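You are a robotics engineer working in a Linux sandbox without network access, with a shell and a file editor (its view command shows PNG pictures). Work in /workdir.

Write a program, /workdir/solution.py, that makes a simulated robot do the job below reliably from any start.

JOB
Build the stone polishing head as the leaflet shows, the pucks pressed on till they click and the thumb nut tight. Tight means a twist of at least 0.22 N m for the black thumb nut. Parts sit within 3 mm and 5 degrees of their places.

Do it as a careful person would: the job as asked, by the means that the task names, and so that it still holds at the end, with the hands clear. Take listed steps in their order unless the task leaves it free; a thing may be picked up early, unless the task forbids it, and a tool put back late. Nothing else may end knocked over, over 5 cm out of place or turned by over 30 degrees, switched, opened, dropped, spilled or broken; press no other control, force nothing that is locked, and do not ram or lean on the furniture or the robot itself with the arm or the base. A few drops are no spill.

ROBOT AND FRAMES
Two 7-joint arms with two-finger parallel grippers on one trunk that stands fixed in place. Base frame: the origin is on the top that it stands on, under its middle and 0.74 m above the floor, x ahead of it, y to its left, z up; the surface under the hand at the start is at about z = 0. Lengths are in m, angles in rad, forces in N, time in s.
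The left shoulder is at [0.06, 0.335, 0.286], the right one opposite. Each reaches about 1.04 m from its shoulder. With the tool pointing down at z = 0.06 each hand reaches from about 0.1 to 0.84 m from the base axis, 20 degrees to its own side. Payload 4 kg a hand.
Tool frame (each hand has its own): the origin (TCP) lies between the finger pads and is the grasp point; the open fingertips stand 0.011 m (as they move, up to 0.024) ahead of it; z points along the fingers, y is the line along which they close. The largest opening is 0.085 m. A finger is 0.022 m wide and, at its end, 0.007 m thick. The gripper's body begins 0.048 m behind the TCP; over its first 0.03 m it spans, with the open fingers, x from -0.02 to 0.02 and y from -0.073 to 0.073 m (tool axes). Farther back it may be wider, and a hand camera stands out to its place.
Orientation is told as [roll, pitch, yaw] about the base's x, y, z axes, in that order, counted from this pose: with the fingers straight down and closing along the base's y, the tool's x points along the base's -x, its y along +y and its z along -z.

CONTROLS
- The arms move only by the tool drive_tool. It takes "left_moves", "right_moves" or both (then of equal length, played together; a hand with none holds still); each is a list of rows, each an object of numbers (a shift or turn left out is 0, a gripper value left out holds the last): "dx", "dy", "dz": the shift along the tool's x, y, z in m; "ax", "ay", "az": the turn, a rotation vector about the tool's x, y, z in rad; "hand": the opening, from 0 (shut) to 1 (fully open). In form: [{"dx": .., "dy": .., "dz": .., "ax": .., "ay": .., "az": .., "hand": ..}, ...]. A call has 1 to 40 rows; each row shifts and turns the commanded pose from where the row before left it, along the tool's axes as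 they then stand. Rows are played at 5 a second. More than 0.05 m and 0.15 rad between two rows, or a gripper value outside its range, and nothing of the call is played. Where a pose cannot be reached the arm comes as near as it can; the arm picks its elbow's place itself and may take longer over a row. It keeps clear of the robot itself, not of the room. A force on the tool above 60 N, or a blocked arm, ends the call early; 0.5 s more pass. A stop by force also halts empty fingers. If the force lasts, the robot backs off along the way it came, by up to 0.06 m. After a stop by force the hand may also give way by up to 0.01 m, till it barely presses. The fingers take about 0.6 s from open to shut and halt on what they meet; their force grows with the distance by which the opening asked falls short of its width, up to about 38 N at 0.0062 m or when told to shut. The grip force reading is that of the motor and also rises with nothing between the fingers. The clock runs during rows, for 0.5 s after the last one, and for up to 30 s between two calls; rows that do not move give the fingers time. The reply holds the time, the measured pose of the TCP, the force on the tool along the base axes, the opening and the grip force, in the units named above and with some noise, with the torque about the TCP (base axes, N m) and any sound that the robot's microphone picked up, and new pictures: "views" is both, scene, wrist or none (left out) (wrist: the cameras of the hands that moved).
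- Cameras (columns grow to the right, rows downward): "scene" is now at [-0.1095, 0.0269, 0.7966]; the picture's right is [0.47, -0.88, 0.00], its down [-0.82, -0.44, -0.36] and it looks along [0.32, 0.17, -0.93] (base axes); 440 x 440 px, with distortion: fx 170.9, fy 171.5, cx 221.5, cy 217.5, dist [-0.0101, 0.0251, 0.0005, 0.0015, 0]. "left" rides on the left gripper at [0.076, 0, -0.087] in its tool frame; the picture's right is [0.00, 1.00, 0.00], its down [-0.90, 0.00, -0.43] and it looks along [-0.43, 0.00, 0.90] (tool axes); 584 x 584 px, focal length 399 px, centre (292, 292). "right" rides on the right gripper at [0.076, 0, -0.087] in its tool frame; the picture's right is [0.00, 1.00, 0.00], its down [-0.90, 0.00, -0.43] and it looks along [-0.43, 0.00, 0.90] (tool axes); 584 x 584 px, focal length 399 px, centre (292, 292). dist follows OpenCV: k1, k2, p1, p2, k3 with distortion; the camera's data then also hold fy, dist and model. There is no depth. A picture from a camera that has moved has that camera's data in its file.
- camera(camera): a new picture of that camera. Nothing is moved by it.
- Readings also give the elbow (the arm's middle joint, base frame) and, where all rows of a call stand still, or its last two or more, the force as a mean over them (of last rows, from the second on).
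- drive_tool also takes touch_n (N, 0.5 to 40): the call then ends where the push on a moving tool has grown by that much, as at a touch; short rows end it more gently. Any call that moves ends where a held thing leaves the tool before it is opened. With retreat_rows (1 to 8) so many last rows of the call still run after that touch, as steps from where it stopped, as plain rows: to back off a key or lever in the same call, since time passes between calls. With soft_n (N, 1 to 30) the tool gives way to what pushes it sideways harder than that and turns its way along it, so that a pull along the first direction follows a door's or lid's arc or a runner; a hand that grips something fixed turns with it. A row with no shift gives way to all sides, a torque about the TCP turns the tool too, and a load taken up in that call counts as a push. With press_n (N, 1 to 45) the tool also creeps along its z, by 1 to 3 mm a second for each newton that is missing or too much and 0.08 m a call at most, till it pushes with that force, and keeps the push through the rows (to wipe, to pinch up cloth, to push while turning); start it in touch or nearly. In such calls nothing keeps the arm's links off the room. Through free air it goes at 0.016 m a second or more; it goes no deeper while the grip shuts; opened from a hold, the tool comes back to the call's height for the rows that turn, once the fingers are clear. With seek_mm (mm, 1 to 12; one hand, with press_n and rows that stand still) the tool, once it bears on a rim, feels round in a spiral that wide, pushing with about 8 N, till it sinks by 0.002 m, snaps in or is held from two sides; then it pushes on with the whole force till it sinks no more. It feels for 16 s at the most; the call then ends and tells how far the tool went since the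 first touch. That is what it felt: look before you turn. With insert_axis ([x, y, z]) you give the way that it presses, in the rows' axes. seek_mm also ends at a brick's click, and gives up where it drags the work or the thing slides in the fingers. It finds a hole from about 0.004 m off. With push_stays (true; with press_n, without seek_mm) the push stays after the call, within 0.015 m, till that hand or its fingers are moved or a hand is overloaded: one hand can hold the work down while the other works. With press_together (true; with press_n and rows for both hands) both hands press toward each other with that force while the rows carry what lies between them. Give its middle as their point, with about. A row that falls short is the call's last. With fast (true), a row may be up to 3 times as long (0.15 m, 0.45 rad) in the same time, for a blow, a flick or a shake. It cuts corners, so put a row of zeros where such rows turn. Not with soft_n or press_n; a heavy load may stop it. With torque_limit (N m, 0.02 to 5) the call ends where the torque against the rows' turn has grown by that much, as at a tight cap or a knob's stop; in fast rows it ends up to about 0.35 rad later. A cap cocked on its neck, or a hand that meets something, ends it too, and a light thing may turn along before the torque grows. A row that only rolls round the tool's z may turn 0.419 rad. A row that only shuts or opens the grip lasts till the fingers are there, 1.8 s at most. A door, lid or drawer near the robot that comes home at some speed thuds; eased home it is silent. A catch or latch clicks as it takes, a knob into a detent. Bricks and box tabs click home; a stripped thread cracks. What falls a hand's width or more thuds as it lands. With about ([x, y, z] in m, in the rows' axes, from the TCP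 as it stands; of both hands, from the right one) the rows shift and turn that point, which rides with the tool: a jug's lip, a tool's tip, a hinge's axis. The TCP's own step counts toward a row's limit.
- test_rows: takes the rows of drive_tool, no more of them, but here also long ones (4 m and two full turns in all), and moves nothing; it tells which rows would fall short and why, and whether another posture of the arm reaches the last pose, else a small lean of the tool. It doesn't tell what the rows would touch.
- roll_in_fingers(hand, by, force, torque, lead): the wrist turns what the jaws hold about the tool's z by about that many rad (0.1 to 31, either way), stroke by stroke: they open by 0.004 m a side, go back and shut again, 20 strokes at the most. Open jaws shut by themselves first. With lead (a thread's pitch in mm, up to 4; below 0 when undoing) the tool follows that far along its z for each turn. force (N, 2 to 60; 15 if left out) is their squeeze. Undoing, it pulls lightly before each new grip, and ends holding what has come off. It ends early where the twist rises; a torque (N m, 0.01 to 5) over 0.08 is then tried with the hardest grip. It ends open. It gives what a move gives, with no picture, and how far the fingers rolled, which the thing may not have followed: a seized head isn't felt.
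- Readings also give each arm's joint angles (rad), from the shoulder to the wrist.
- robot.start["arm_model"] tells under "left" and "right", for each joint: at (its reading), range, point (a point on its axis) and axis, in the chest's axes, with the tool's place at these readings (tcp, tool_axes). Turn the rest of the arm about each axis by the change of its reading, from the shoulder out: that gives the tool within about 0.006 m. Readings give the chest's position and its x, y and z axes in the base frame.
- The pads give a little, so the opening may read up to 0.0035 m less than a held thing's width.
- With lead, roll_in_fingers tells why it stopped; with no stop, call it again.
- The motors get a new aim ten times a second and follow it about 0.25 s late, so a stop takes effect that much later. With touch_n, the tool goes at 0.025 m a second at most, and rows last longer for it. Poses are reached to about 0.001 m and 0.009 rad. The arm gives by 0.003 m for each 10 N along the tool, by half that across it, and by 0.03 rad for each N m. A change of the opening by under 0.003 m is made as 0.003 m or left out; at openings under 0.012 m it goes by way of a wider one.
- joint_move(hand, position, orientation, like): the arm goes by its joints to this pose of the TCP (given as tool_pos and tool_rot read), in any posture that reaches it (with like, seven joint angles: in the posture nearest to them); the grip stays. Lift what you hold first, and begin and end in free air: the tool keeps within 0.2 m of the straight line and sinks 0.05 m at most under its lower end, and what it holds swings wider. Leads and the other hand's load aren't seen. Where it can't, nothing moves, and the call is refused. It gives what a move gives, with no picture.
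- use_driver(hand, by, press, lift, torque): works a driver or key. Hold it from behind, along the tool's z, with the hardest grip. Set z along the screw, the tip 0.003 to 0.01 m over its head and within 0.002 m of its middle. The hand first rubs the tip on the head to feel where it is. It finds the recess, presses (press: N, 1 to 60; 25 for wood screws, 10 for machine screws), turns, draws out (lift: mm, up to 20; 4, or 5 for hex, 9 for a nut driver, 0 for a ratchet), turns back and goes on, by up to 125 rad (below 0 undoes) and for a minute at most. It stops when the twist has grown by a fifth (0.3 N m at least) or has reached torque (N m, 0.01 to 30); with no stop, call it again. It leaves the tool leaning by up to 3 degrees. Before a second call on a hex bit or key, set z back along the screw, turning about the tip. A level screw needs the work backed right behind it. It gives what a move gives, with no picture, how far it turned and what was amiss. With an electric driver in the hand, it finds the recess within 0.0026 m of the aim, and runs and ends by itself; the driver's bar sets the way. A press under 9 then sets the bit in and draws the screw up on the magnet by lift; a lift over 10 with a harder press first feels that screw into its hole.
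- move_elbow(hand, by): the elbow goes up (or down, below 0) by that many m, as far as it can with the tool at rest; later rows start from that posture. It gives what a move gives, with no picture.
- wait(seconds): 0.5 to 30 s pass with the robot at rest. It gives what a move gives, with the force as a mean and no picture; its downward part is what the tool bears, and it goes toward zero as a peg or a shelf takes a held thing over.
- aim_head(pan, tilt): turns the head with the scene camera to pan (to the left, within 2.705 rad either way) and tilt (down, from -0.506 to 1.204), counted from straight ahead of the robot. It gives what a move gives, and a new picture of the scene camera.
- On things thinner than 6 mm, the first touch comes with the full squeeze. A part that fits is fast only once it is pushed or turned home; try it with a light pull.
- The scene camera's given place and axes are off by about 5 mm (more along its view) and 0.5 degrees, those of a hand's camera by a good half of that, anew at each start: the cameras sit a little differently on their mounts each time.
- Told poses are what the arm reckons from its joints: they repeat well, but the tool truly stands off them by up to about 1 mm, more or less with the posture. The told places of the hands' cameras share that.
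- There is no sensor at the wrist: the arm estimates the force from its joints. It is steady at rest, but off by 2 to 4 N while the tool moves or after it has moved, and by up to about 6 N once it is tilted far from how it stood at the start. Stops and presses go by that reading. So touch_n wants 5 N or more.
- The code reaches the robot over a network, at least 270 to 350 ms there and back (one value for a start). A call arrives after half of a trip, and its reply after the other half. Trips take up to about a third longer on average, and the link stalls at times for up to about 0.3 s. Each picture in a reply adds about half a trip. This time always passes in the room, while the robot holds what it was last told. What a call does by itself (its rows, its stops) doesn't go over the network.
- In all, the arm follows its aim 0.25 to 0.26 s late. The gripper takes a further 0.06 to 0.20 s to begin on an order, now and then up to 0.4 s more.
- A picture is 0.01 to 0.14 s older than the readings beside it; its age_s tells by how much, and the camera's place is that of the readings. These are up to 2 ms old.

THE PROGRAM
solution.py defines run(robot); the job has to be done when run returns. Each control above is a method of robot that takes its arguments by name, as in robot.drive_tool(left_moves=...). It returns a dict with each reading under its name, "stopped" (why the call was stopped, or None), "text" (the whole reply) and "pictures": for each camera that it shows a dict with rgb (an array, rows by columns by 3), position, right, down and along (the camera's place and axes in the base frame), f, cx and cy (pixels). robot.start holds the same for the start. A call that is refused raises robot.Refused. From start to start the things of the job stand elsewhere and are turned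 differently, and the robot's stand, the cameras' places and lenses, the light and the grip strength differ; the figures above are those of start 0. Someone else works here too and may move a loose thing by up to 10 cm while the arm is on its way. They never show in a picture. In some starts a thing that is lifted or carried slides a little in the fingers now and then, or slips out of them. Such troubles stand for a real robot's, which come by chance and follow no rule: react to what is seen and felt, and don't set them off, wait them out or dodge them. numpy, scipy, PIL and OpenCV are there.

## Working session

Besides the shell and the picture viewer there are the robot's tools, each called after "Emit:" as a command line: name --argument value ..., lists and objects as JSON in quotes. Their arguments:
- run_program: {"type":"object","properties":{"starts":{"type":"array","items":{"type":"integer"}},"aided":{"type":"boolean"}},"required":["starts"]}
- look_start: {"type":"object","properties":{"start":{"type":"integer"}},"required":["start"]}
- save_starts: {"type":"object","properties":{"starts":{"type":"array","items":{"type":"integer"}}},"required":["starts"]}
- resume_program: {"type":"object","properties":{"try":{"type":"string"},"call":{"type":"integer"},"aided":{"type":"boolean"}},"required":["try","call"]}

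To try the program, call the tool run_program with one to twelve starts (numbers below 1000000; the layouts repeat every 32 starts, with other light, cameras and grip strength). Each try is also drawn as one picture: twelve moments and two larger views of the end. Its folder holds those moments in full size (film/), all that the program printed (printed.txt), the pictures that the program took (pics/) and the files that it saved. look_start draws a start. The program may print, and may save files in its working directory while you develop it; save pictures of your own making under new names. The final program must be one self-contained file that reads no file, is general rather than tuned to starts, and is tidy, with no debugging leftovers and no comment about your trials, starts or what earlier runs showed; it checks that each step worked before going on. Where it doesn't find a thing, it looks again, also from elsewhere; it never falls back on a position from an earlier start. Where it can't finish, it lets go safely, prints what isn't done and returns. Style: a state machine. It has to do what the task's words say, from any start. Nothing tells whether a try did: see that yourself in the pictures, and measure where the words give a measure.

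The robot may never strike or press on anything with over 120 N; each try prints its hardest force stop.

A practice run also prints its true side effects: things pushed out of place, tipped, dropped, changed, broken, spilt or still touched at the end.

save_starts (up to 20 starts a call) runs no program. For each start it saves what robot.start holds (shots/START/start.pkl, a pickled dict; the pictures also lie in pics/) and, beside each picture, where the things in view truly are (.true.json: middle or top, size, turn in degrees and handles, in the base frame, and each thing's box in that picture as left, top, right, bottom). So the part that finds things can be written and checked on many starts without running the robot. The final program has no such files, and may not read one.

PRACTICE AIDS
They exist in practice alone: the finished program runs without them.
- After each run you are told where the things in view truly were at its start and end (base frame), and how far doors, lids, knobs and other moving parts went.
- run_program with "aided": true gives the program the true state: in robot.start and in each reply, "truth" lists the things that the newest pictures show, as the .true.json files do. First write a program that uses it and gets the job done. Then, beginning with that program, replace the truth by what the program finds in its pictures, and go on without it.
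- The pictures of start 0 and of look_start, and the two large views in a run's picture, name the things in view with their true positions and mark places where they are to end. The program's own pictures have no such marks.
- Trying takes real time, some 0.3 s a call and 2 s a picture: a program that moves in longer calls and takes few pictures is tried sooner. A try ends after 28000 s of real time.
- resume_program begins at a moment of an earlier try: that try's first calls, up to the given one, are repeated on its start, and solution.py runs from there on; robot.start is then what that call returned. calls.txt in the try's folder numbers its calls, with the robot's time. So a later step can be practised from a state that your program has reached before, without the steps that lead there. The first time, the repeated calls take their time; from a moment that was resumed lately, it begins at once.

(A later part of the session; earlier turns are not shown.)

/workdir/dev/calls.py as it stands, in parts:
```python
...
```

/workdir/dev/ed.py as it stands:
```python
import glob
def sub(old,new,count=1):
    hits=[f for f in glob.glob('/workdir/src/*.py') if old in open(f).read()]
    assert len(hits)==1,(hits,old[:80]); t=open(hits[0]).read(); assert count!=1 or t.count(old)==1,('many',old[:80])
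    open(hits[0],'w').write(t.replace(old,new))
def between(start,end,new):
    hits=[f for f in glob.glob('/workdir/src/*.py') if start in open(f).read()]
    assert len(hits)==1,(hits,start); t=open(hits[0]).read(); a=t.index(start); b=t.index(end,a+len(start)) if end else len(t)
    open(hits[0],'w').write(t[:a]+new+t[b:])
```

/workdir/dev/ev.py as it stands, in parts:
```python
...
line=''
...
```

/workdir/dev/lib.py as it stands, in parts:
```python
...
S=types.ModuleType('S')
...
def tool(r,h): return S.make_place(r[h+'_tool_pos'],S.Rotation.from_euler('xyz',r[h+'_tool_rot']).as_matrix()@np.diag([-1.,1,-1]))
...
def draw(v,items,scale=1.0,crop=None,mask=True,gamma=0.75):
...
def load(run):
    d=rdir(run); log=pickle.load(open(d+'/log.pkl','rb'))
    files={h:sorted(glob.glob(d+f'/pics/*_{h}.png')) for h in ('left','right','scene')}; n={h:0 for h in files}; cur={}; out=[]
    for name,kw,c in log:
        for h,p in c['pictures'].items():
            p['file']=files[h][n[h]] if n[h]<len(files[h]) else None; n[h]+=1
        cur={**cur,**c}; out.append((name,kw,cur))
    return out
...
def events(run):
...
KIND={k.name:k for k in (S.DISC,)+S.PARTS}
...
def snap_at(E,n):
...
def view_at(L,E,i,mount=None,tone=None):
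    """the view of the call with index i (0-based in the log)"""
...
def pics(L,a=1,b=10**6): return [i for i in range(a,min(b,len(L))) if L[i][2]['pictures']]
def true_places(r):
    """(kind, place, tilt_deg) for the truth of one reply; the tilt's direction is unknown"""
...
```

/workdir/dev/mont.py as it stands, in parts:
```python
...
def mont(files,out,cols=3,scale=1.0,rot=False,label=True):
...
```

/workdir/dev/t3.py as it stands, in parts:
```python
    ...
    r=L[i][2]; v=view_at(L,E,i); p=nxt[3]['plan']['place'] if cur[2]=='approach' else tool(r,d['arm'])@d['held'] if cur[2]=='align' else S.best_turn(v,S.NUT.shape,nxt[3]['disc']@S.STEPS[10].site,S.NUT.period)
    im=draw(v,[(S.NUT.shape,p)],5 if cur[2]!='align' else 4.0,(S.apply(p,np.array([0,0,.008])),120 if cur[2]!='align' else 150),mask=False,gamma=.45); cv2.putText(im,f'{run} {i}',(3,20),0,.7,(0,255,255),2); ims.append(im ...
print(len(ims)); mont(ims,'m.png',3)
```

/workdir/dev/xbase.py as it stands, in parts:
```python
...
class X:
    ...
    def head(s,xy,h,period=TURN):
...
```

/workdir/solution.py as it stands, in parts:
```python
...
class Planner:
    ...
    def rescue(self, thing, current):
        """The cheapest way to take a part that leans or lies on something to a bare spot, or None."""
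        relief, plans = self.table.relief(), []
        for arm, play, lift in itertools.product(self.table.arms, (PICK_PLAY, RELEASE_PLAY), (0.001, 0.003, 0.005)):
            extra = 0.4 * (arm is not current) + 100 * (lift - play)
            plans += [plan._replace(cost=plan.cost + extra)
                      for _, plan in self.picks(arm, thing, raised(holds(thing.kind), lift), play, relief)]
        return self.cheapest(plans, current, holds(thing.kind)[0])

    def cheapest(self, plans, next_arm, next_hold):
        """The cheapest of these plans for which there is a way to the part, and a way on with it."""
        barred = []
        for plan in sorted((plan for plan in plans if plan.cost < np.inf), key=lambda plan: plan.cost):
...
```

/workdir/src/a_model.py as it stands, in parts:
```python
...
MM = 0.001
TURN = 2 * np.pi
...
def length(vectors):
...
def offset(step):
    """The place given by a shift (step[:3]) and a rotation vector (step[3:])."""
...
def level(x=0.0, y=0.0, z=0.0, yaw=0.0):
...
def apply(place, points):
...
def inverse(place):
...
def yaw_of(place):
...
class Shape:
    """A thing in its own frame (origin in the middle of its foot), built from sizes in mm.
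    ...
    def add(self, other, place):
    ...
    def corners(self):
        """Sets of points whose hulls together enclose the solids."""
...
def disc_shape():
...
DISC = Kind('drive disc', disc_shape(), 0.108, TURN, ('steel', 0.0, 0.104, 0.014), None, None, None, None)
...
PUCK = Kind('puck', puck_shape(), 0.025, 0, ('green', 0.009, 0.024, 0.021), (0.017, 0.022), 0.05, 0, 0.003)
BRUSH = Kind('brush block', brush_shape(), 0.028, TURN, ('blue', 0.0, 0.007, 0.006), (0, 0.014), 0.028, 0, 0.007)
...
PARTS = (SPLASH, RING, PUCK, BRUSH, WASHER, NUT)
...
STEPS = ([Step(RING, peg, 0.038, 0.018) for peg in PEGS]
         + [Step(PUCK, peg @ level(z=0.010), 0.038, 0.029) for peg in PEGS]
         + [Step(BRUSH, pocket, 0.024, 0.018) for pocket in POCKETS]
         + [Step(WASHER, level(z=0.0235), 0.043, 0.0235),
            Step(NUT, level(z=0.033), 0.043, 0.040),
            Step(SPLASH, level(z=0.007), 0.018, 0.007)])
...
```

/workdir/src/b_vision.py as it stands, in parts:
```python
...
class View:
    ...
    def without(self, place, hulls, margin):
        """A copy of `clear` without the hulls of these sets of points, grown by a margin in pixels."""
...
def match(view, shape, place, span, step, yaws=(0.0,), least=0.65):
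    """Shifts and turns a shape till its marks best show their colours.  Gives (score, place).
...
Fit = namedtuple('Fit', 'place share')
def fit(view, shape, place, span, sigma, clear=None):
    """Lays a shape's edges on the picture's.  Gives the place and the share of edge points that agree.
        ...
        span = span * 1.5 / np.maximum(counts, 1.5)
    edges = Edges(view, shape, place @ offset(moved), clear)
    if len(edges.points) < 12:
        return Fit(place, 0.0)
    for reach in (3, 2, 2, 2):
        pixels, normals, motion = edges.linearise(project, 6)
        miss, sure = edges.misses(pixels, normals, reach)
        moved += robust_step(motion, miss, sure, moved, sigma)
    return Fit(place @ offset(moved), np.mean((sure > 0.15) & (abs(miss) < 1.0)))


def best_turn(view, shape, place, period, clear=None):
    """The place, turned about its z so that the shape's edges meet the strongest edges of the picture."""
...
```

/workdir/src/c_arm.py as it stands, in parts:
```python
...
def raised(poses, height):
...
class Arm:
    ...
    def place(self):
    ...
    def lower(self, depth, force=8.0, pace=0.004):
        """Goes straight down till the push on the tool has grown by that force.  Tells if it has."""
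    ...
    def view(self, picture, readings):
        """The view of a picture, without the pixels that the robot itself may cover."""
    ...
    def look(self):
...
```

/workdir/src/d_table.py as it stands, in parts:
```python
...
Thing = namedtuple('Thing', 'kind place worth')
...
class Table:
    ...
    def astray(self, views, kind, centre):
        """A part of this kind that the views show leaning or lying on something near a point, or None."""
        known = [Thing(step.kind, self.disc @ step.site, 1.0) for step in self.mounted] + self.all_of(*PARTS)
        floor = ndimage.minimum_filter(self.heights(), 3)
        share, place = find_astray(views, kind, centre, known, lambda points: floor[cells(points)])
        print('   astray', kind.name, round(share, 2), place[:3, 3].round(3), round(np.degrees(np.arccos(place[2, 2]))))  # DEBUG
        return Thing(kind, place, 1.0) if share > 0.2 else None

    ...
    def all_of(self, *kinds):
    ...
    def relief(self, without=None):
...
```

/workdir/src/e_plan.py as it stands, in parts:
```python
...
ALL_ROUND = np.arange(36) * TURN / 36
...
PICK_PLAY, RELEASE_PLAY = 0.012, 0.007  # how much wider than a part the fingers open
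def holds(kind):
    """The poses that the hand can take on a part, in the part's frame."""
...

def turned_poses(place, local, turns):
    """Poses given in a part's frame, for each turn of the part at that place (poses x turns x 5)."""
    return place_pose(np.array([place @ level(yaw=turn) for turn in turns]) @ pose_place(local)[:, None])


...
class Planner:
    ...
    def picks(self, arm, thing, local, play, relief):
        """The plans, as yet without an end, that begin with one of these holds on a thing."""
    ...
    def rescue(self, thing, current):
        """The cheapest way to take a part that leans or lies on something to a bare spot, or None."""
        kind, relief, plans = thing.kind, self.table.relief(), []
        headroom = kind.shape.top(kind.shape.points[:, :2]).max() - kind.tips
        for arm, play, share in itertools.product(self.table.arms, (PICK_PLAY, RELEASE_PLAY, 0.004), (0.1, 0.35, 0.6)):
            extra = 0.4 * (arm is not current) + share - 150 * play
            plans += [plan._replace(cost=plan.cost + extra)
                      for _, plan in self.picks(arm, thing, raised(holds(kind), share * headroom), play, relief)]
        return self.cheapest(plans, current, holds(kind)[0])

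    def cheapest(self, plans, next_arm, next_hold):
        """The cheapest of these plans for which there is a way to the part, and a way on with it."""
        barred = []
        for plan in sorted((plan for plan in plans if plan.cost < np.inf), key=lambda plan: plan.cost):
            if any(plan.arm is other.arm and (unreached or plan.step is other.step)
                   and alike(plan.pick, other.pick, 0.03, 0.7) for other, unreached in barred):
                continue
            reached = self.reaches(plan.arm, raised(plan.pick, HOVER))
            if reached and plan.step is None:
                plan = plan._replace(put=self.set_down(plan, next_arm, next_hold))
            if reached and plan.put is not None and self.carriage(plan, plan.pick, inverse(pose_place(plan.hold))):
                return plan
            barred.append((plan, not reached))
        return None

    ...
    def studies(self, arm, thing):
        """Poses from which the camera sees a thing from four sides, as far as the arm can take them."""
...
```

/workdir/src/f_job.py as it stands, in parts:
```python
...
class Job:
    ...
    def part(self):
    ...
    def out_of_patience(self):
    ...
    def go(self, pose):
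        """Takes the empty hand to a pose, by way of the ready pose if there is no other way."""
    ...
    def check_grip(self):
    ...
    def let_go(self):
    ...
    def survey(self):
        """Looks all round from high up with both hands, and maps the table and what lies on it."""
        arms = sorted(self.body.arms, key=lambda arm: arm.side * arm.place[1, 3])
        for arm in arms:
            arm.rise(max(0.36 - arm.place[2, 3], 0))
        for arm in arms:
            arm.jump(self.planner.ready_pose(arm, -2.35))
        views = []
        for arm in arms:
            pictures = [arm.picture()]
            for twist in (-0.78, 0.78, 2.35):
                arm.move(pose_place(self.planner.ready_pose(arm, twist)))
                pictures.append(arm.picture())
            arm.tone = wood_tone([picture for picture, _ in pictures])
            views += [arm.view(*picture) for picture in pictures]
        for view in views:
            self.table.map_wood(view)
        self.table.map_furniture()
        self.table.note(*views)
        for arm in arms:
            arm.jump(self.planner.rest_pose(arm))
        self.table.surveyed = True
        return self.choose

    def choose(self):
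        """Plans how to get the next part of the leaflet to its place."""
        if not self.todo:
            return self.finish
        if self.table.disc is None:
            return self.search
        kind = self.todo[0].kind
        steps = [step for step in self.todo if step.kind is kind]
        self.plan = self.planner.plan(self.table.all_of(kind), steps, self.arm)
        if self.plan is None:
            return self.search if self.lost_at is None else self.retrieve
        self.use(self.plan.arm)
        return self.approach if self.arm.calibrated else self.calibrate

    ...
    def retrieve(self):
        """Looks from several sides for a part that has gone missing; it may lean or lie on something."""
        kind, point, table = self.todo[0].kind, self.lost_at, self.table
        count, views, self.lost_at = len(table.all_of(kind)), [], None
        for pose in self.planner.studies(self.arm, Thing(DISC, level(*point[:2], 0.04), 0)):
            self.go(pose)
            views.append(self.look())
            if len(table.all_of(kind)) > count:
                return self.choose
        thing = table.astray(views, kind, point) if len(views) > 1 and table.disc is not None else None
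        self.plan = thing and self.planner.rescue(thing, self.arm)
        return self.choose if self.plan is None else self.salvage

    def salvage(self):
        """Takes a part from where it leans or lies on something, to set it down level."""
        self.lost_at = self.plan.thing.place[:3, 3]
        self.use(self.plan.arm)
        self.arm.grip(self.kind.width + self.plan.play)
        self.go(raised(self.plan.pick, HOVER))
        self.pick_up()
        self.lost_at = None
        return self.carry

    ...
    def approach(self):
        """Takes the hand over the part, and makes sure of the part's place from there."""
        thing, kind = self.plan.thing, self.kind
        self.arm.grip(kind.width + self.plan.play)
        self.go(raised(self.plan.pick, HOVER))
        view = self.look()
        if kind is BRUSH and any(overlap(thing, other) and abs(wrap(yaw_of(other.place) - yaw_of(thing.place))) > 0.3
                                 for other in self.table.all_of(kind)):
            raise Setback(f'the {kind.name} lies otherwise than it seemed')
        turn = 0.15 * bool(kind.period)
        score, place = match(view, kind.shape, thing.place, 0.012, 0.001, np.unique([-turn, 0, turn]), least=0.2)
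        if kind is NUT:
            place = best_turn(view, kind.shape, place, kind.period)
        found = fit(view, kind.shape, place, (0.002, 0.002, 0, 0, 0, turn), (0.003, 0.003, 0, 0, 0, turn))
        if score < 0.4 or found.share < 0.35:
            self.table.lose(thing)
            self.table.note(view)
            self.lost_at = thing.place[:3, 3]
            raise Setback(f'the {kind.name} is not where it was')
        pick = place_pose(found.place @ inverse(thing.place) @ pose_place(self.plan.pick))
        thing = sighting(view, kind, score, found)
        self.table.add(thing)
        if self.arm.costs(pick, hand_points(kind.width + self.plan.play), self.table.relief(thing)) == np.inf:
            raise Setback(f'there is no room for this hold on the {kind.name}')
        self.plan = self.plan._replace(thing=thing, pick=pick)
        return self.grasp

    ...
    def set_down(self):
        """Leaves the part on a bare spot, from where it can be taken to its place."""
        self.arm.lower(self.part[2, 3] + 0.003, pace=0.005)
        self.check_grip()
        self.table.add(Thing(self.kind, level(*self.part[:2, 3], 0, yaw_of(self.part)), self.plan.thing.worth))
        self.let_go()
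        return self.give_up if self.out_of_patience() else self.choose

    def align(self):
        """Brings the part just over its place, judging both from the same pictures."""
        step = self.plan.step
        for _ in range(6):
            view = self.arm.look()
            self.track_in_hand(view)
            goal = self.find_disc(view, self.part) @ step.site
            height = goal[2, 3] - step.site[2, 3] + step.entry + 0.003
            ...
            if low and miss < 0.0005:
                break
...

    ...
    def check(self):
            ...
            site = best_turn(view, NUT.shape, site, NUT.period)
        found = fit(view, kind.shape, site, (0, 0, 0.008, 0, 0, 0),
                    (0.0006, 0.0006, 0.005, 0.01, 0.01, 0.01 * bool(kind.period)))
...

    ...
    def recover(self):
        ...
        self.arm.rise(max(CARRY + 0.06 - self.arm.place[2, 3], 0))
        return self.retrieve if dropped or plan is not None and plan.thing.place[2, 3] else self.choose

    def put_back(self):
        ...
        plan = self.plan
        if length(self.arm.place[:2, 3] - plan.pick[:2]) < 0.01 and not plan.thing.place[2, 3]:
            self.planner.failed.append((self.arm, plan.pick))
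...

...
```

```bash
cd /workdir/dev; cat > e1.py <<'EOF'
from ed import *
sub("def turned_poses(place, local, turns):",'''def stances(thing):
    """A part that has gone astray, once for each way in which it can be gripped and stood on the table."""
    kind = thing.kind
    if thing.place[2, 2] < -0.6:  # Upside down: it is stood on its end first, and righted from there.
        on_end = offset([0.024, 0, 0.017 if kind is BRUSH else 0.011, 0, -TURN / 4, 0])
        frames = [(level(yaw=yaw) @ on_end, kind.width) for yaw in (ALL_ROUND[::3] if kind is PUCK else (0,))]
    elif kind is BRUSH:
        frames = [(level(), kind.width), (level(yaw=TURN / 4), 0.048)]
    else:
        return [thing]
    return [Thing(kind._replace(shape=Shape().add(kind.shape, inverse(frame)), width=width, period=TURN / 2),
                  thing.place @ frame, thing.worth) for frame, width in frames]


def turned_poses(place, local, turns):''')
between("        kind, relief, plans = thing.kind, self.table.relief(), []","    def cheapest(",'''        relief, plans = self.table.relief(), []
        headroom = np.vstack(list(thing.kind.shape.corners()))[:, 2].max() - thing.kind.tips
        for stance, arm, play, share in itertools.product(stances(thing), self.table.arms,
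                                                          (PICK_PLAY, RELEASE_PLAY, 0.004), (0.1, 0.35, 0.6)):
            extra = 0.4 * (arm is not current) + share + 150 * (PICK_PLAY - play)
            plans += [plan._replace(cost=plan.cost + extra)
                      for _, plan in self.picks(arm, stance, raised(holds(stance.kind), share * headroom), play, relief)]
        return self.cheapest(plans, current, holds(thing.kind)[0])

''')
sub("            return self.search if self.lost_at is None else self.retrieve\n","            return self.search\n")
between("        kind, point, table = self.todo[0].kind, self.lost_at, self.table","    def salvage(self):",'''        kind, point, self.lost_at, views = self.todo[0].kind, self.lost_at, None, []
        poses = self.planner.studies(self.arm, Thing(DISC, level(*point[:2], 0.04), 0))
        while len(self.table.all_of(kind)) < sum(step.kind is kind for step in self.todo):
            if not poses:
                thing = self.table.astray(views, kind, point)
                self.plan = thing and self.planner.rescue(thing, self.arm)
                return self.choose if self.plan is None else self.salvage
            self.go(poses.pop(0))
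            views.append(self.look())
        return self.choose

''')
sub('''near a point, or None."""
        known = [Thing(step.kind''','''near a point, or None."""
        if len(views) < 2 or self.disc is None:
            return None
        known = [Thing(step.kind''')
between("        self.arm.lower(self.part[2, 3] + 0.003, pace=0.005)","    def align(self):",'''        self.arm.lower(self.part[2, 3] + 0.003, pace=0.005)
        self.check_grip()
        if self.kind in PARTS and self.part[2, 3] < 0.012:
            self.table.add(Thing(self.kind, level(*self.part[:2, 3], 0, yaw_of(self.part)), self.plan.thing.worth))
        else:
            self.lost_at = self.part[:3, 3]
        self.let_go()
        return self.give_up if self.out_of_patience() else self.choose

''')
sub('''        if not self.todo:
            return self.finish
''','''        if not self.todo:
            return self.finish
        if self.lost_at is not None:
            return self.retrieve
''')
sub("        return self.retrieve if dropped or plan is not None and plan.thing.place[2, 3] else self.choose\n","        return self.choose\n")
sub(" < 0.01 and not plan.thing.place[2, 3]:"," < 0.01:")
EOF
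python3 e1.py;  KIND=brush PLAN=1 python3 t_astray.py 17:8 17:29 17:20; python3 ev.py 17:15 20 62 | cut -c1-500; python3 calls.py 17:15 34 42 | cut -c1-260;  python3 ev.py 17:20 385 420 | cut -c1-400; python3 ev.py 17:20 540 625 | cut -c1-700
```

```text
17:8 240 brush  share 0.36 err [-0.4 -0.3  2.4] tilt 6/4 5s plan right c0.9 play 12 hold [0.    0.    0.031 0.    0.   ] askew 0.10 1s
17:29 271 brush  share 0.61 err [-4.  -0.4  3. ] tilt 157/180 4s NO PLAN 0s
17:29 317 brush  share 0.57 err [  8.5 -71.5 -11. ] tilt 158/22 5s NO PLAN 0s
17:20 449 brush  share 0.70 err [-1.8  0.2  2. ] tilt 19/13 5s plan left c0.7 play 12 hold [0.002 0.    0.034 0.    0.37 ] askew 0.09 1s

 choose@21 calibrate@22
 choose@33 approach@33[cushion ring r step 0 c0.0 t0.00 at [ 0.291 -0.053]] ( 0.92 1.6,1.2) grasp@37 !!the cushion ring is not between the fingers!! recover@43
 choose@45 approach@45[cushion ring r step 0 c0.0 t0.00 at [ 0.382 -0.05 ]] ( 0.90 2.1,1.1) grasp@49 (h 0.73 0.2,0.9,0.0) carry@55 align@58 (h 0.78 0.0,0.1,-0.1) (d 0.73 -0.1,0.1,0.1) (h 0.76 0.0,-0.3,0.2) (d 0.79 0.2,0.2,0.4) insert@61 release@62
34 approach drive r 12   t135 [290.6, -53.6, 93.8, 0.88, 0.0] F [0.9, -1.3, -1.1] Tz -0.14 w56.0   
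35 approach drive r 2   t136 [290.6, -53.1, 73.9, 0.87, -0.0] F [0.6, -1.8, -0.2] Tz 0.09 w56.0   
36 approach drive r 1 {'views': 'wrist'}  t138 [290.6, -53.1, 74.2, 0.87, -0.0] F [0.5, -1.7, 0.0] Tz 0.09 w56.0   [(' ring', [0.29, -0.053, 0.005], -122.0, 0)]
37 grasp drive r 2   t140 [290.1, -52.1, 64.0, 0.88, 0.0] F [2.1, -1.3, -0.6] Tz -0.01 w56.0   
38 grasp drive r 11 {'touch_n': 8.0}  t143 [289.6, -52.7, 26.5, 0.88, 0.0] F [0.8, -0.6, 1.2] Tz 0.05 w56.0   
39 grasp drive r 2   t144 [290.2, -52.1, 24.4, 0.87, -0.0] F [1.1, 0.0, 1.1] Tz 0.16 w56.0   
40 grasp drive r 1  g46.0 t145 [290.2, -52.1, 24.4, 0.87, -0.0] F [0.9, 0.1, 1.1] Tz 0.16 w46.1   
41 grasp drive r 1  g41.0 t146 [290.2, -52.1, 24.3, 0.87, -0.0] F [0.9, 0.2, 1.3] Tz 0.15 w41.2   
42 grasp drive r 3   t148 [290.2, -52.1, 24.3, 0.87, -0.0] F [1.0, 0.1, 1.1] Tz 0.16 w41.2   
 !!stopped in row 6 (left hand): the held thing left the tool; the commanded pose is now the measured one!! recover@386 retrieve@389
 choose@391 approach@391[puck l step 4 c0.0 t0.00 at [ 0.211 -0.129]] ( 0.34 -0.8,2.8) !!the puck is not where it was!! recover@397
 choose@399 approach@399[puck l step 4 c0.0 t0.00 at [ 0.211 -0.129]] ( 0.70 0.4,3.3) grasp@403 (h 0.83 -0.0,-0.1,0.0) carry@408 align@412 (h 0.66 -0.0,-0.1,0.1) (d 0.76 -0.3,-0.3,0.1) (h 0.78 -0.0,-0.2,-0.4) (d 0.77 0.1,0.1,0.4) insert@415 click@416
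 !!DROP!! recover@540 retrieve@543
 choose@548 approach@548[washer r step 9 c1.7 t-0.20 at [0.547 0.066]] ( 0.35 2.0,0.7) !!the washer is not where it was!! recover@552
 choose@554 approach@557[washer l step 9 c2.1 t0.10 at [0.545 0.065]] ( 0.74 -1.8,-1.1) grasp@563 (h 0.63 0.2,0.3,0.0) carry@568 align@572 (h 0.59 0.0,-0.2,0.4) (d 0.57 0.1,-0.1,-0.0) (h 0.70 0.0,-0.0,-0.6) (d 0.53 -0.1,0.1,0.1) insert@575 release@576 check@578 (d 0.58 0.2,0.1,0.1) ( 0.30 0.0,0.1) retake@580 !!the washer does not sit right!! recover@584 put_back@584 carry@584 set_down@588
 choose@591 approach@591[washer l step 9 c1.8 t0.00 at [0.547 0.065]] ( 0.77 1.1,-0.1) grasp@597 (h 0.50 -0.6,0.4,0.0) carry@602 align@607 (h 0.50 -0.0,0.1,-0.7) (d 0.64 -0.3,-0.1,0.1) (h 0.58 0.0,-0.2,-0.4) (d 0.61 0.2,0.1,-0.2) insert@610 release@611 check@613 (d 0.64 0.1,0.1,-0.1) ( 0.49 0.0,0.3)
 choose@615 approach@615[thumb nut l step 10 c0.4 t0.00 at [0.221 0.051]] ( 0.61 0.0,-1.2) grasp@621
```

```bash
cd /workdir/dev; cat > t1.py <<'EOF'
from lib import *
ims=[]
for run,idx in (('17:20',(396,402,551,579,614)),('17:15',(36,48))):
  L=load(run);E=events(run)
  for i in idx:
    i=min(pics(L),key=lambda j:abs(j-i)); v=view_at(L,E,i); r=L[i][2];h=list(r['pictures'])[0]
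    im=draw(v,[],1.0,(tool(r,h)[:3,3]-[0,0,0.06],380),mask=False); cv2.putText(im,f'{run} {i}',(3,14),0,0.5,(0,255,255),1); ims.append(im)
    if run=='17:15': print(i,[(k.name,p[:2,3]) for k,p,t in true_places(r) if k is S.RING])
mont(ims,'m.png',4)
L=load('17:15')
for i in range(39,44): print(L[i][2]['right_finger_force'],L[i][2]['right_grip_width'])
for i in pics(L,44,160): print(i,[(p[:2,3]) for k,p,t in true_places(L[i][2]) if k is S.RING and p[2,3]<0.005]) if i in (48,57,69,75) else 0
EOF
python3 t1.py; python3 ev.py 17:15 62 100 | cut -c1-300
```

```text
36 [('cushion ring', array([ 0.382, -0.051])), ('cushion ring', array([ 0.29 , -0.053])), ('cushion ring', array([ 0.124, -0.006]))]
48 [('cushion ring', array([ 0.382, -0.051])), ('cushion ring', array([ 0.266, -0.073])), ('cushion ring', array([ 0.124, -0.006]))]
0.0 0.056
0.1 0.0461
0.0 0.0412
0.1 0.0412
0.0 0.0473
48 [array([ 0.382, -0.051]), array([ 0.266, -0.073]), array([ 0.124, -0.006])]
69 [array([ 0.266, -0.073]), array([ 0.124, -0.006])]
75 [array([ 0.266, -0.073]), array([ 0.124, -0.006])]
 release@62 check@64 (d 0.70 -0.3,-0.0,0.0) ( 0.70 -0.1,-0.2)
 choose@66 approach@66[cushion ring r step 2 c0.1 t0.00 at [ 0.29  -0.052]] ( 0.12 -0.2,-1.5) !!the cushion ring is not where it was!! recover@70
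 choose@72 approach@72[cushion ring r step 2 c0.1 t0.00 at [ 0.129 -0.005]] ( 0.92 1.0,1.6) grasp@76 (h 0.74 -0.3,0.4,0.0) !!DROP!! recover@85 retrieve@88 salvage@100
```

View /workdir/dev/m.png

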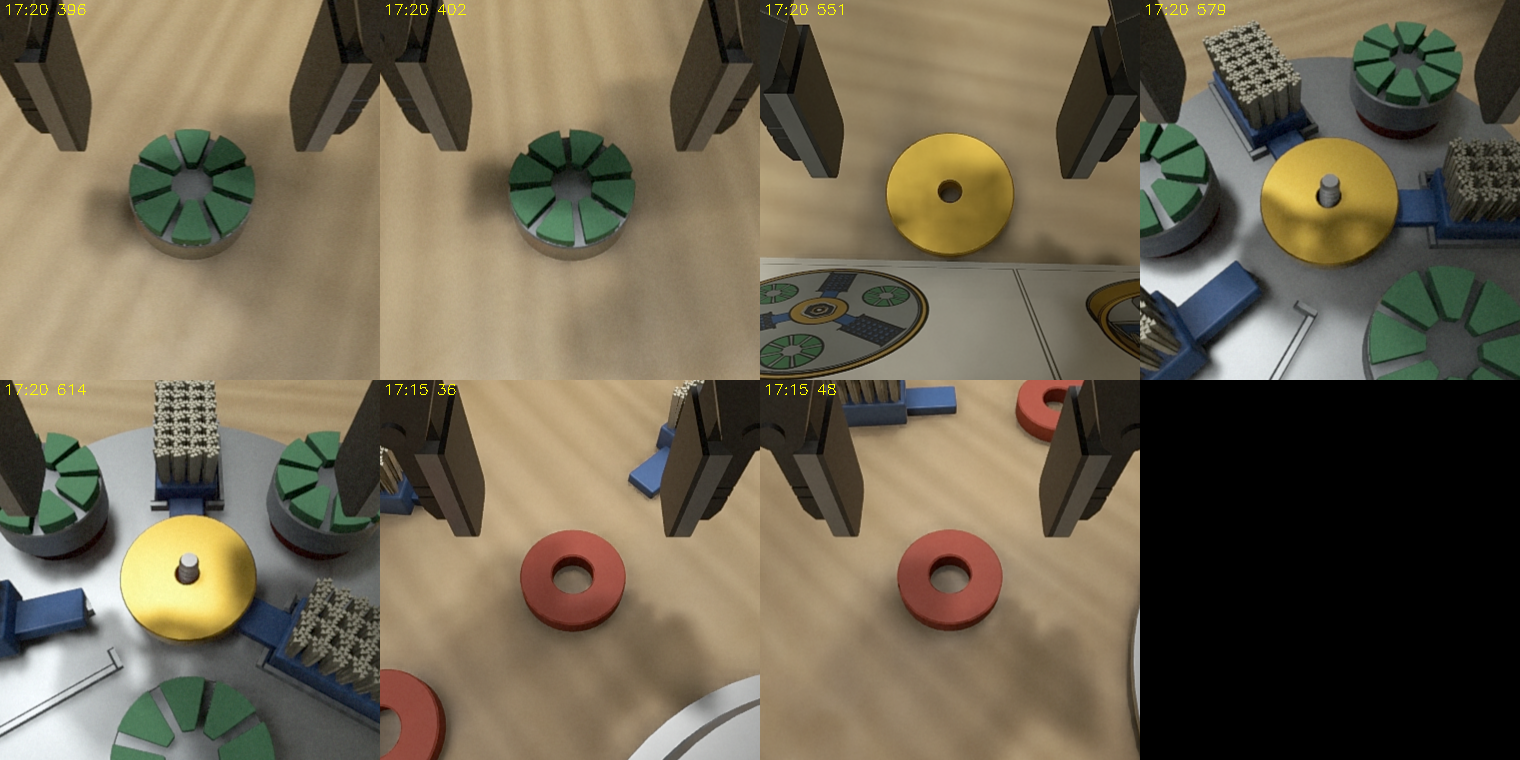

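```bash
cd /workdir/dev; cat > t1.py <<'EOF'
from lib import *
ims=[]
L=load('17:20');E=events('17:20')
for i,kind,site in ((396,S.PUCK,0),(402,S.PUCK,0),(551,S.WASHER,0),(579,S.WASHER,1),(614,S.WASHER,1),(596,S.WASHER,0)):
    i=min(pics(L),key=lambda j:abs(j-i)); v=view_at(L,E,i); r=L[i][2];h=list(r['pictures'])[0]; d=snap_at(E,i)
    if site:
        disc=S.fit(v,S.disc_shape(),d['disc'],(0.003,0.003,0.0015,0,0,0),(0.003,0.003,0.001,0.002,0.002,0.02)).place
        f=S.fit(v,kind.shape,disc@S.STEPS[9].site,(0,0,0.008,0,0,0),(0.0006,0.0006,0.005,0.01,0.01,0))
    else:
        sc,pl=S.match(v,kind.shape,d['plan']['place'],0.012,0.001,least=0.2); f=S.fit(v,kind.shape,pl,(0.002,0.002,0,0,0,0),(0.003,0.003,0,0,0,0))
        g=S.fit(v,kind.shape,pl,(0.002,0.002,0.002,0,0,0),(0.003,0.003,0.003,0,0,0)); print(i,sc,f.share,f.place[:3,3],'free z',g.share,g.place[:3,3],[p[:3,3] for k,p,t in true_places(r) if k is kind])
    im=draw(v,[(kind.shape,f.place)],3.0,(f.place[:3,3]+[0,0,.008],165),mask=False); cv2.putText(im,f'{i} {f.share:.2f}',(3,14),0,0.5,(0,255,255),1); ims.append(im)
mont(ims,'m.png',3); print(d['mounts'])
EOF
python3 t1.py
```

```text
396 0.96875 0.3380281690140845 [ 0.212  -0.1306  0.    ] free z 0.704225352112676 [ 0.2113 -0.1287 -0.001 ] [array([0.303, 0.175, 0.028]), array([ 0.212, -0.129,  0.   ]), array([0.293, 0.296, 0.028])]
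402 0.96875 0.6971830985915493 [ 0.2118 -0.129   0.    ] free z 0.7112676056338029 [ 0.2119 -0.1286 -0.0011] [array([0.303, 0.175, 0.028]), array([ 0.212, -0.129,  0.   ]), array([0.293, 0.296, 0.028])]
551 0.9285714285714286 0.34558823529411764 [0.545 0.066 0.   ] free z 0.5955882352941176 [ 0.5446  0.0658 -0.0026] [array([0.546, 0.066, 0.   ])]
596 1.0 0.7681159420289855 [0.5468 0.0652 0.    ] free z 0.7482014388489209 [ 0.5471  0.0653 -0.0007] []
{'left': array([ 0.0021,  0.0009,  0.0064, -0.003 , -0.0038,  0.0014]), 'right': array([-0.0002,  0.0018,  0.0012, -0.002 , -0.0006, -0.0052])}
```

View /workdir/dev/m.png

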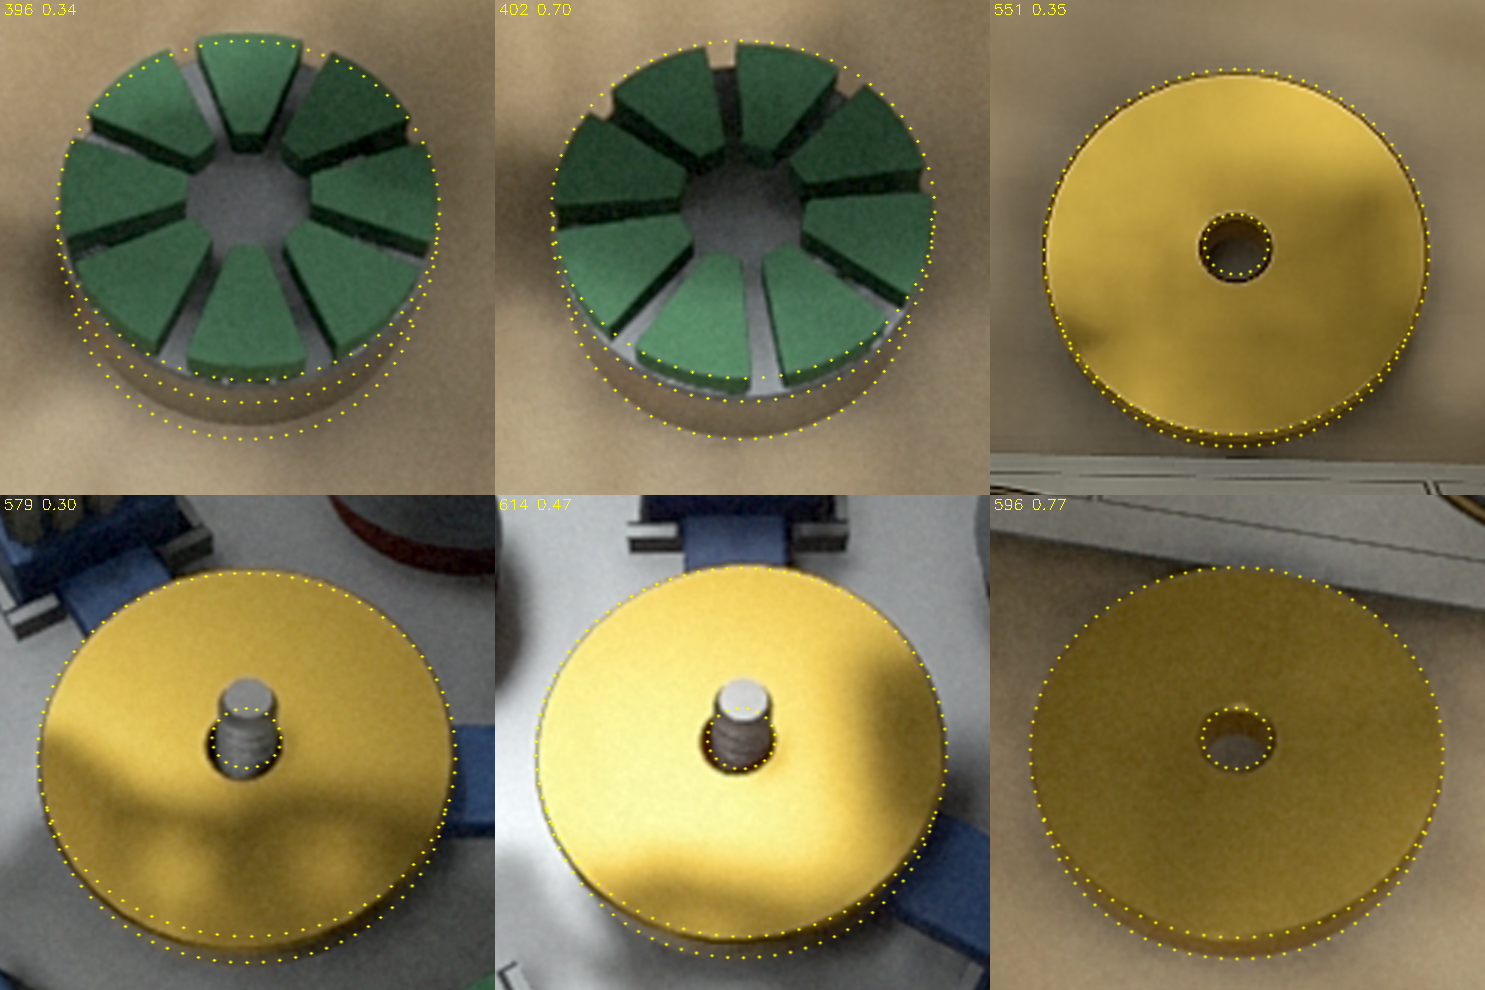

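```bash
cd /workdir/dev; cat > e1.py <<'EOF'
from ed import *
sub('''    return Fit(place @ offset(moved), np.mean((sure > 0.15) & (abs(miss) < 1.0)))''','''    tolerance = np.clip(0.6 * MM * view.focal / length(view.eye - place[:3, 3]), 1.0, 1.7)
    return Fit(place @ offset(moved), np.mean((sure > 0.15) & (abs(miss) < tolerance)))''')
sub('''        found = fit(view, kind.shape, place, (0.002, 0.002, 0, 0, 0, turn), (0.003, 0.003, 0, 0, 0, turn))
''','''        found = fit(view, kind.shape, place, (0.002, 0.002, 0.0015, 0, 0, turn), (0.003, 0.003, 0.001, 0, 0, turn))
        found.place[2, 3] = 0
''')
sub("found = fit(view, kind.shape, site, (0, 0, 0.008, 0, 0, 0),","found = fit(view, kind.shape, site, (0.0007, 0.0007, 0.008, 0, 0, 0),")
EOF
python3 e1.py; cat > t_check.py <<'EOF'
from lib import *
from multiprocessing import Pool
def chk(v,head,disc0,step):
    kind=step.kind; clear=v.without(disc0@step.site,kind.shape.corners(),4)
    d=S.fit(v,head,disc0,(0.003,0.003,0.0015,0,0,0),(0.003,0.003,0.001,0.002,0.002,0.02),clear); site=d.place@step.site
    if kind is S.NUT: site=S.best_turn(v,kind.shape,site,kind.period)
    out=[]
    for dz in (0,-0.004):
        s=site@S.level(z=dz)
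        f=S.fit(v,kind.shape,s,SPAN,(0.0006,0.0006,0.005,0.01,0.01,0.01*bool(kind.period)))
        out+=[f.share,1000*(S.apply(S.inverse(s)@f.place,kind.shape.points)-kind.shape.points)[:,2].max()]
    return [d.share]+out
SPAN=(0.0007,0.0007,0.008,0,0,0)
def one(run):
    L=load(run);E=events(run);ST=[e for e in E if e[0]=='state'];out=[]
    for i in pics(L):
        st=[e for e in ST if e[1]<=i][-1]; d=st[3]
        if st[2] not in('check','approach') or d['plan'] is None: continue
        v=view_at(L,E,i); kind=KIND[d['plan']['kind']]; head=S.disc_shape(); T=[(p,t) for k,p,t in true_places(L[i][2]) if k is kind]
        if st[2]=='check':
            for k,s in enumerate(S.STEPS):
                if k not in d['todo']: head.add(s.kind.shape,s.site)
            step=S.STEPS[d['plan']['step']]; site=d['disc']@step.site; e=min([(S.length(p[:3,3]-site[:3,3]),t) for p,t in T] or [(-1,0)])
            out.append(('check',kind.name,run,i,e[0]*1000,*chk(v,head,d['disc'],step)))
        else:
            turn=0.15*bool(kind.period); sc,pl=S.match(v,kind.shape,d['plan']['place'],0.012,0.001,np.unique([-turn,0,turn]),least=0.2)
            if kind is S.NUT: pl=S.best_turn(v,kind.shape,pl,kind.period)
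            f=S.fit(v,kind.shape,pl,(0.002,0.002,0.0015,0,0,turn),(0.003,0.003,0.001,0,0,turn))
            e=min([S.length(p[:2,3]-f.place[:2,3]) for p,t in T] or [-.001])
            out.append(('approach',kind.name,run,i,e*1000,sc,f.share,f.place[2,3]*1000))
    return out
if __name__=='__main__':
    with Pool(2) as p: R=sum(p.map(one,sys.argv[1:],1),[])
    for st in('approach','check'):
        for k in KIND:
            Q=[r for r in R if r[:2]==(st,k)]
            if not Q: continue
            good=np.array([r[4:] for r in Q if r[4]<2.6]); print(st,k,len(good),'min',good.min(0).round(2),'med',np.median(good,0).round(2),'max',good.max(0).round(2))
            for r in [r for r in Q if r[4]>=2.6][:5]: print('     off',r[2:4],np.round(r[4:],2))
EOF
python3 t_check.py 17:8 17:15 17:29 17:20 16:6 16:21 16:11 14:2 14:27
```

```text
approach splash ring 14 min [ 0.08  0.94  0.61 -0.53] med [ 0.5   1.    0.92 -0.24] max [1.28 1.   0.96 0.51]
approach cushion ring 33 min [ 0.24  0.91  0.9  -0.4 ] med [0.75 1.   0.95 0.31] max [1.82 1.   0.98 0.63]
     off ('17:15', 69) [14.13  0.36  0.14  0.1 ]
     off ('16:21', 82) [67.36  0.    0.11  0.1 ]
approach puck 30 min [ 0.03  0.85  0.44 -1.33] med [ 0.73  0.97  0.69 -0.79] max [ 1.72  1.    0.79 -0.2 ]
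     off ('16:21', 187) [968.3    0.41   0.26  -0.03]
     off ('16:21', 193) [958.01   0.4    0.29  -0.05]
     off ('16:21', 200) [522.89   0.47   0.1    0.01]
     off ('16:21', 210) [609.54   0.75   0.22   0.18]
     off ('16:21', 231) [608.2    0.75   0.24   0.23]
approach brush block 26 min [ 0.14  0.8   0.71 -0.39] med [ 0.81  0.93  0.83 -0.22] max [ 1.57  1.    1.   -0.04]
     off ('16:6', 248) [ 2.75  0.87  0.55 -0.24]
     off ('16:6', 274) [15.56  0.49  0.66  0.  ]
     off ('16:6', 287) [15.21  0.    0.05 -0.  ]
     off ('14:27', 282) [53.27  0.    0.    0.01]
approach washer 17 min [-1.    0.56  0.37 -1.52] med [ 0.99  1.    0.82 -0.66] max [1.84 1.   0.91 0.05]
     off ('17:15', 475) [3.5  0.9  0.59 1.15]
approach thumb nut 9 min [0.44 0.95 0.64 0.07] med [0.7  1.   0.75 0.25] max [1.37 1.   0.78 0.32]
check splash ring 2 min [ 1.06  0.58  0.7  -1.1   0.7   2.9 ] med [ 1.07  0.63  0.75 -0.62  0.74  3.23] max [ 1.08  0.69  0.8  -0.14  0.79  3.57]
check cushion ring 25 min [ 0.17  0.71  0.7  -0.97  0.7   2.96] med [ 1.    0.84  0.79 -0.05  0.79  3.85] max [1.71 0.94 0.85 0.85 0.85 4.77]
check puck 20 min [ 0.38  0.75  0.64 -1.28  0.64  2.66] med [ 0.64  0.81  0.7  -0.96  0.7   2.98] max [ 1.26  0.85  0.76 -0.55  0.76  3.38]
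     off ('17:8', 224) [ 3.2   0.78  0.72 -0.98  0.71  2.97]
     off ('17:20', 359) [ 3.23  0.79  0.66 -0.63  0.67  3.3 ]
check brush block 14 min [ 0.04  0.6   0.67 -1.72  0.56 -7.86] med [ 0.69  0.74  0.75 -0.25  0.74  3.24] max [1.93 0.81 0.88 0.86 0.88 4.47]
     off ('17:8', 327) [ 4.19  0.73  0.61 -0.59  0.61  2.56]
     off ('14:27', 337) [3.06 0.76 0.55 2.05 0.58 5.81]
check washer 5 min [ 0.51  0.63  0.54 -0.4   0.54  3.32] med [ 0.78  0.71  0.75 -0.23  0.75  3.7 ] max [1.06 0.73 0.89 0.47 0.88 4.2 ]
check thumb nut 3 min [0.23 0.67 0.8  0.1  0.78 3.96] med [0.42 0.7  0.8  0.2  0.8  4.01] max [1.51 0.72 0.81 0.58 0.8  4.37]
```

```bash
cd /workdir/dev; python3 ev.py 17:8 296 330 | cut -c1-500; python3 calls.py 17:8 318 328 | cut -c1-330; python3 show.py 17:8 318 328 3 1.6 300
```

```text
 !!stopped in row 3 (right hand): the force on the tool changed by as much as was asked; the commanded pose now lies on the row's line, as far along as the tool got!! recover@296 put_back@296 carry@296 set_down@299
 choose@302 approach@302[brush block r step 8 c0.5 t0.00 at [ 0.477 -0.219]] ( 0.67 -3.1,1.7) grasp@309 (h 0.74 -0.0,-0.8,0.0) carry@314 align@317 (h 0.63 0.0,0.1,0.7) (d 0.61 0.3,-0.1,-0.3) (h 0.59 -0.0,0.1,-0.5) (d 0.56 -0.3,0.3,0.4) insert@322 release@324 check@326 (d 0.62 0.2,0.1,-0.2) ( 0.59 -0.3,-0.8)
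 choose@328 search@328
318 align drive r 2 {'touch_n': 10}  t670 [390.7, 157.8, 98.1, 2.2, -0.01] F [-0.2, 0.1, 1.3] Tz 0.06 w28.1   
319 align drive r 5 {'touch_n': 10}  t673 [390.9, 157.4, 57.2, 2.2, -0.01] F [-0.6, -0.7, 1.0] Tz 0.02 w28.1   
320 align drive r 1 {'views': 'wrist'}  t674 [391.0, 157.5, 57.3, 2.2, -0.01] F [-0.6, -0.7, 1.0] Tz 0.03 w28.1   [('block', [0.383, 0.168, 0.043], -54.0, 0)]
321 align drive r 2 {'touch_n': 10}  t676 [390.9, 157.5, 58.6, 2.2, -0.01] F [-0.8, -0.3, 0.3] Tz 0.1 w28.1   
322 insert drive r 8 {'touch_n': 8.0}  t678 [391.1, 157.5, 55.1, 2.2, -0.01] F [0.8, -0.4, 1.1] Tz 0.19 w28.1 stopped in row 6 (right hand): the force on the tool changed by as much as was asked; the commanded pose now l  
323 insert drive r 3 {'press_n': 12, 'seek_mm': 3, 'insert_axis': [-0.008999878500492074, -0.0, 0.9999595002733742]}  t695 [389.5, 157.8, 51.5, 2.22, -0.05] F [2.4, -3.3, 10.2] Tz 0.13 w28.1   
324 release drive r 1  g35.0 t697 [389.3, 158.0, 51.5, 2.22, -0.05] F [0.1, -0.8, 1.6] Tz 0.12 w34.7   
325 release drive r 5   t699 [387.2, 157.7, 95.3, 2.22, -0.05] F [-1.6, -1.2, 1.2] Tz 0.1 w34.7   
326 check drive r 1  g63.0 t700 [387.3, 157.8, 95.5, 2.22, -0.05] F [-1.6, -1.1, 1.2] Tz 0.1 w62.8   
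327 check drive r 1 {'views': 'wrist'}  t702 [387.3, 157.8, 95.5, 2.22, -0.05] F [-1.5, -1.0, 1.0] Tz 0.1 w62.8   [('block', [0.382, 0.169, 0.039], -53.0, 7)]
328 search drive r 12   t713 [615.7, -152.3, 207.5, 2.05, -0.03] F [0.0, 0.1, 1.6] Tz 0.08 w62.8   
```

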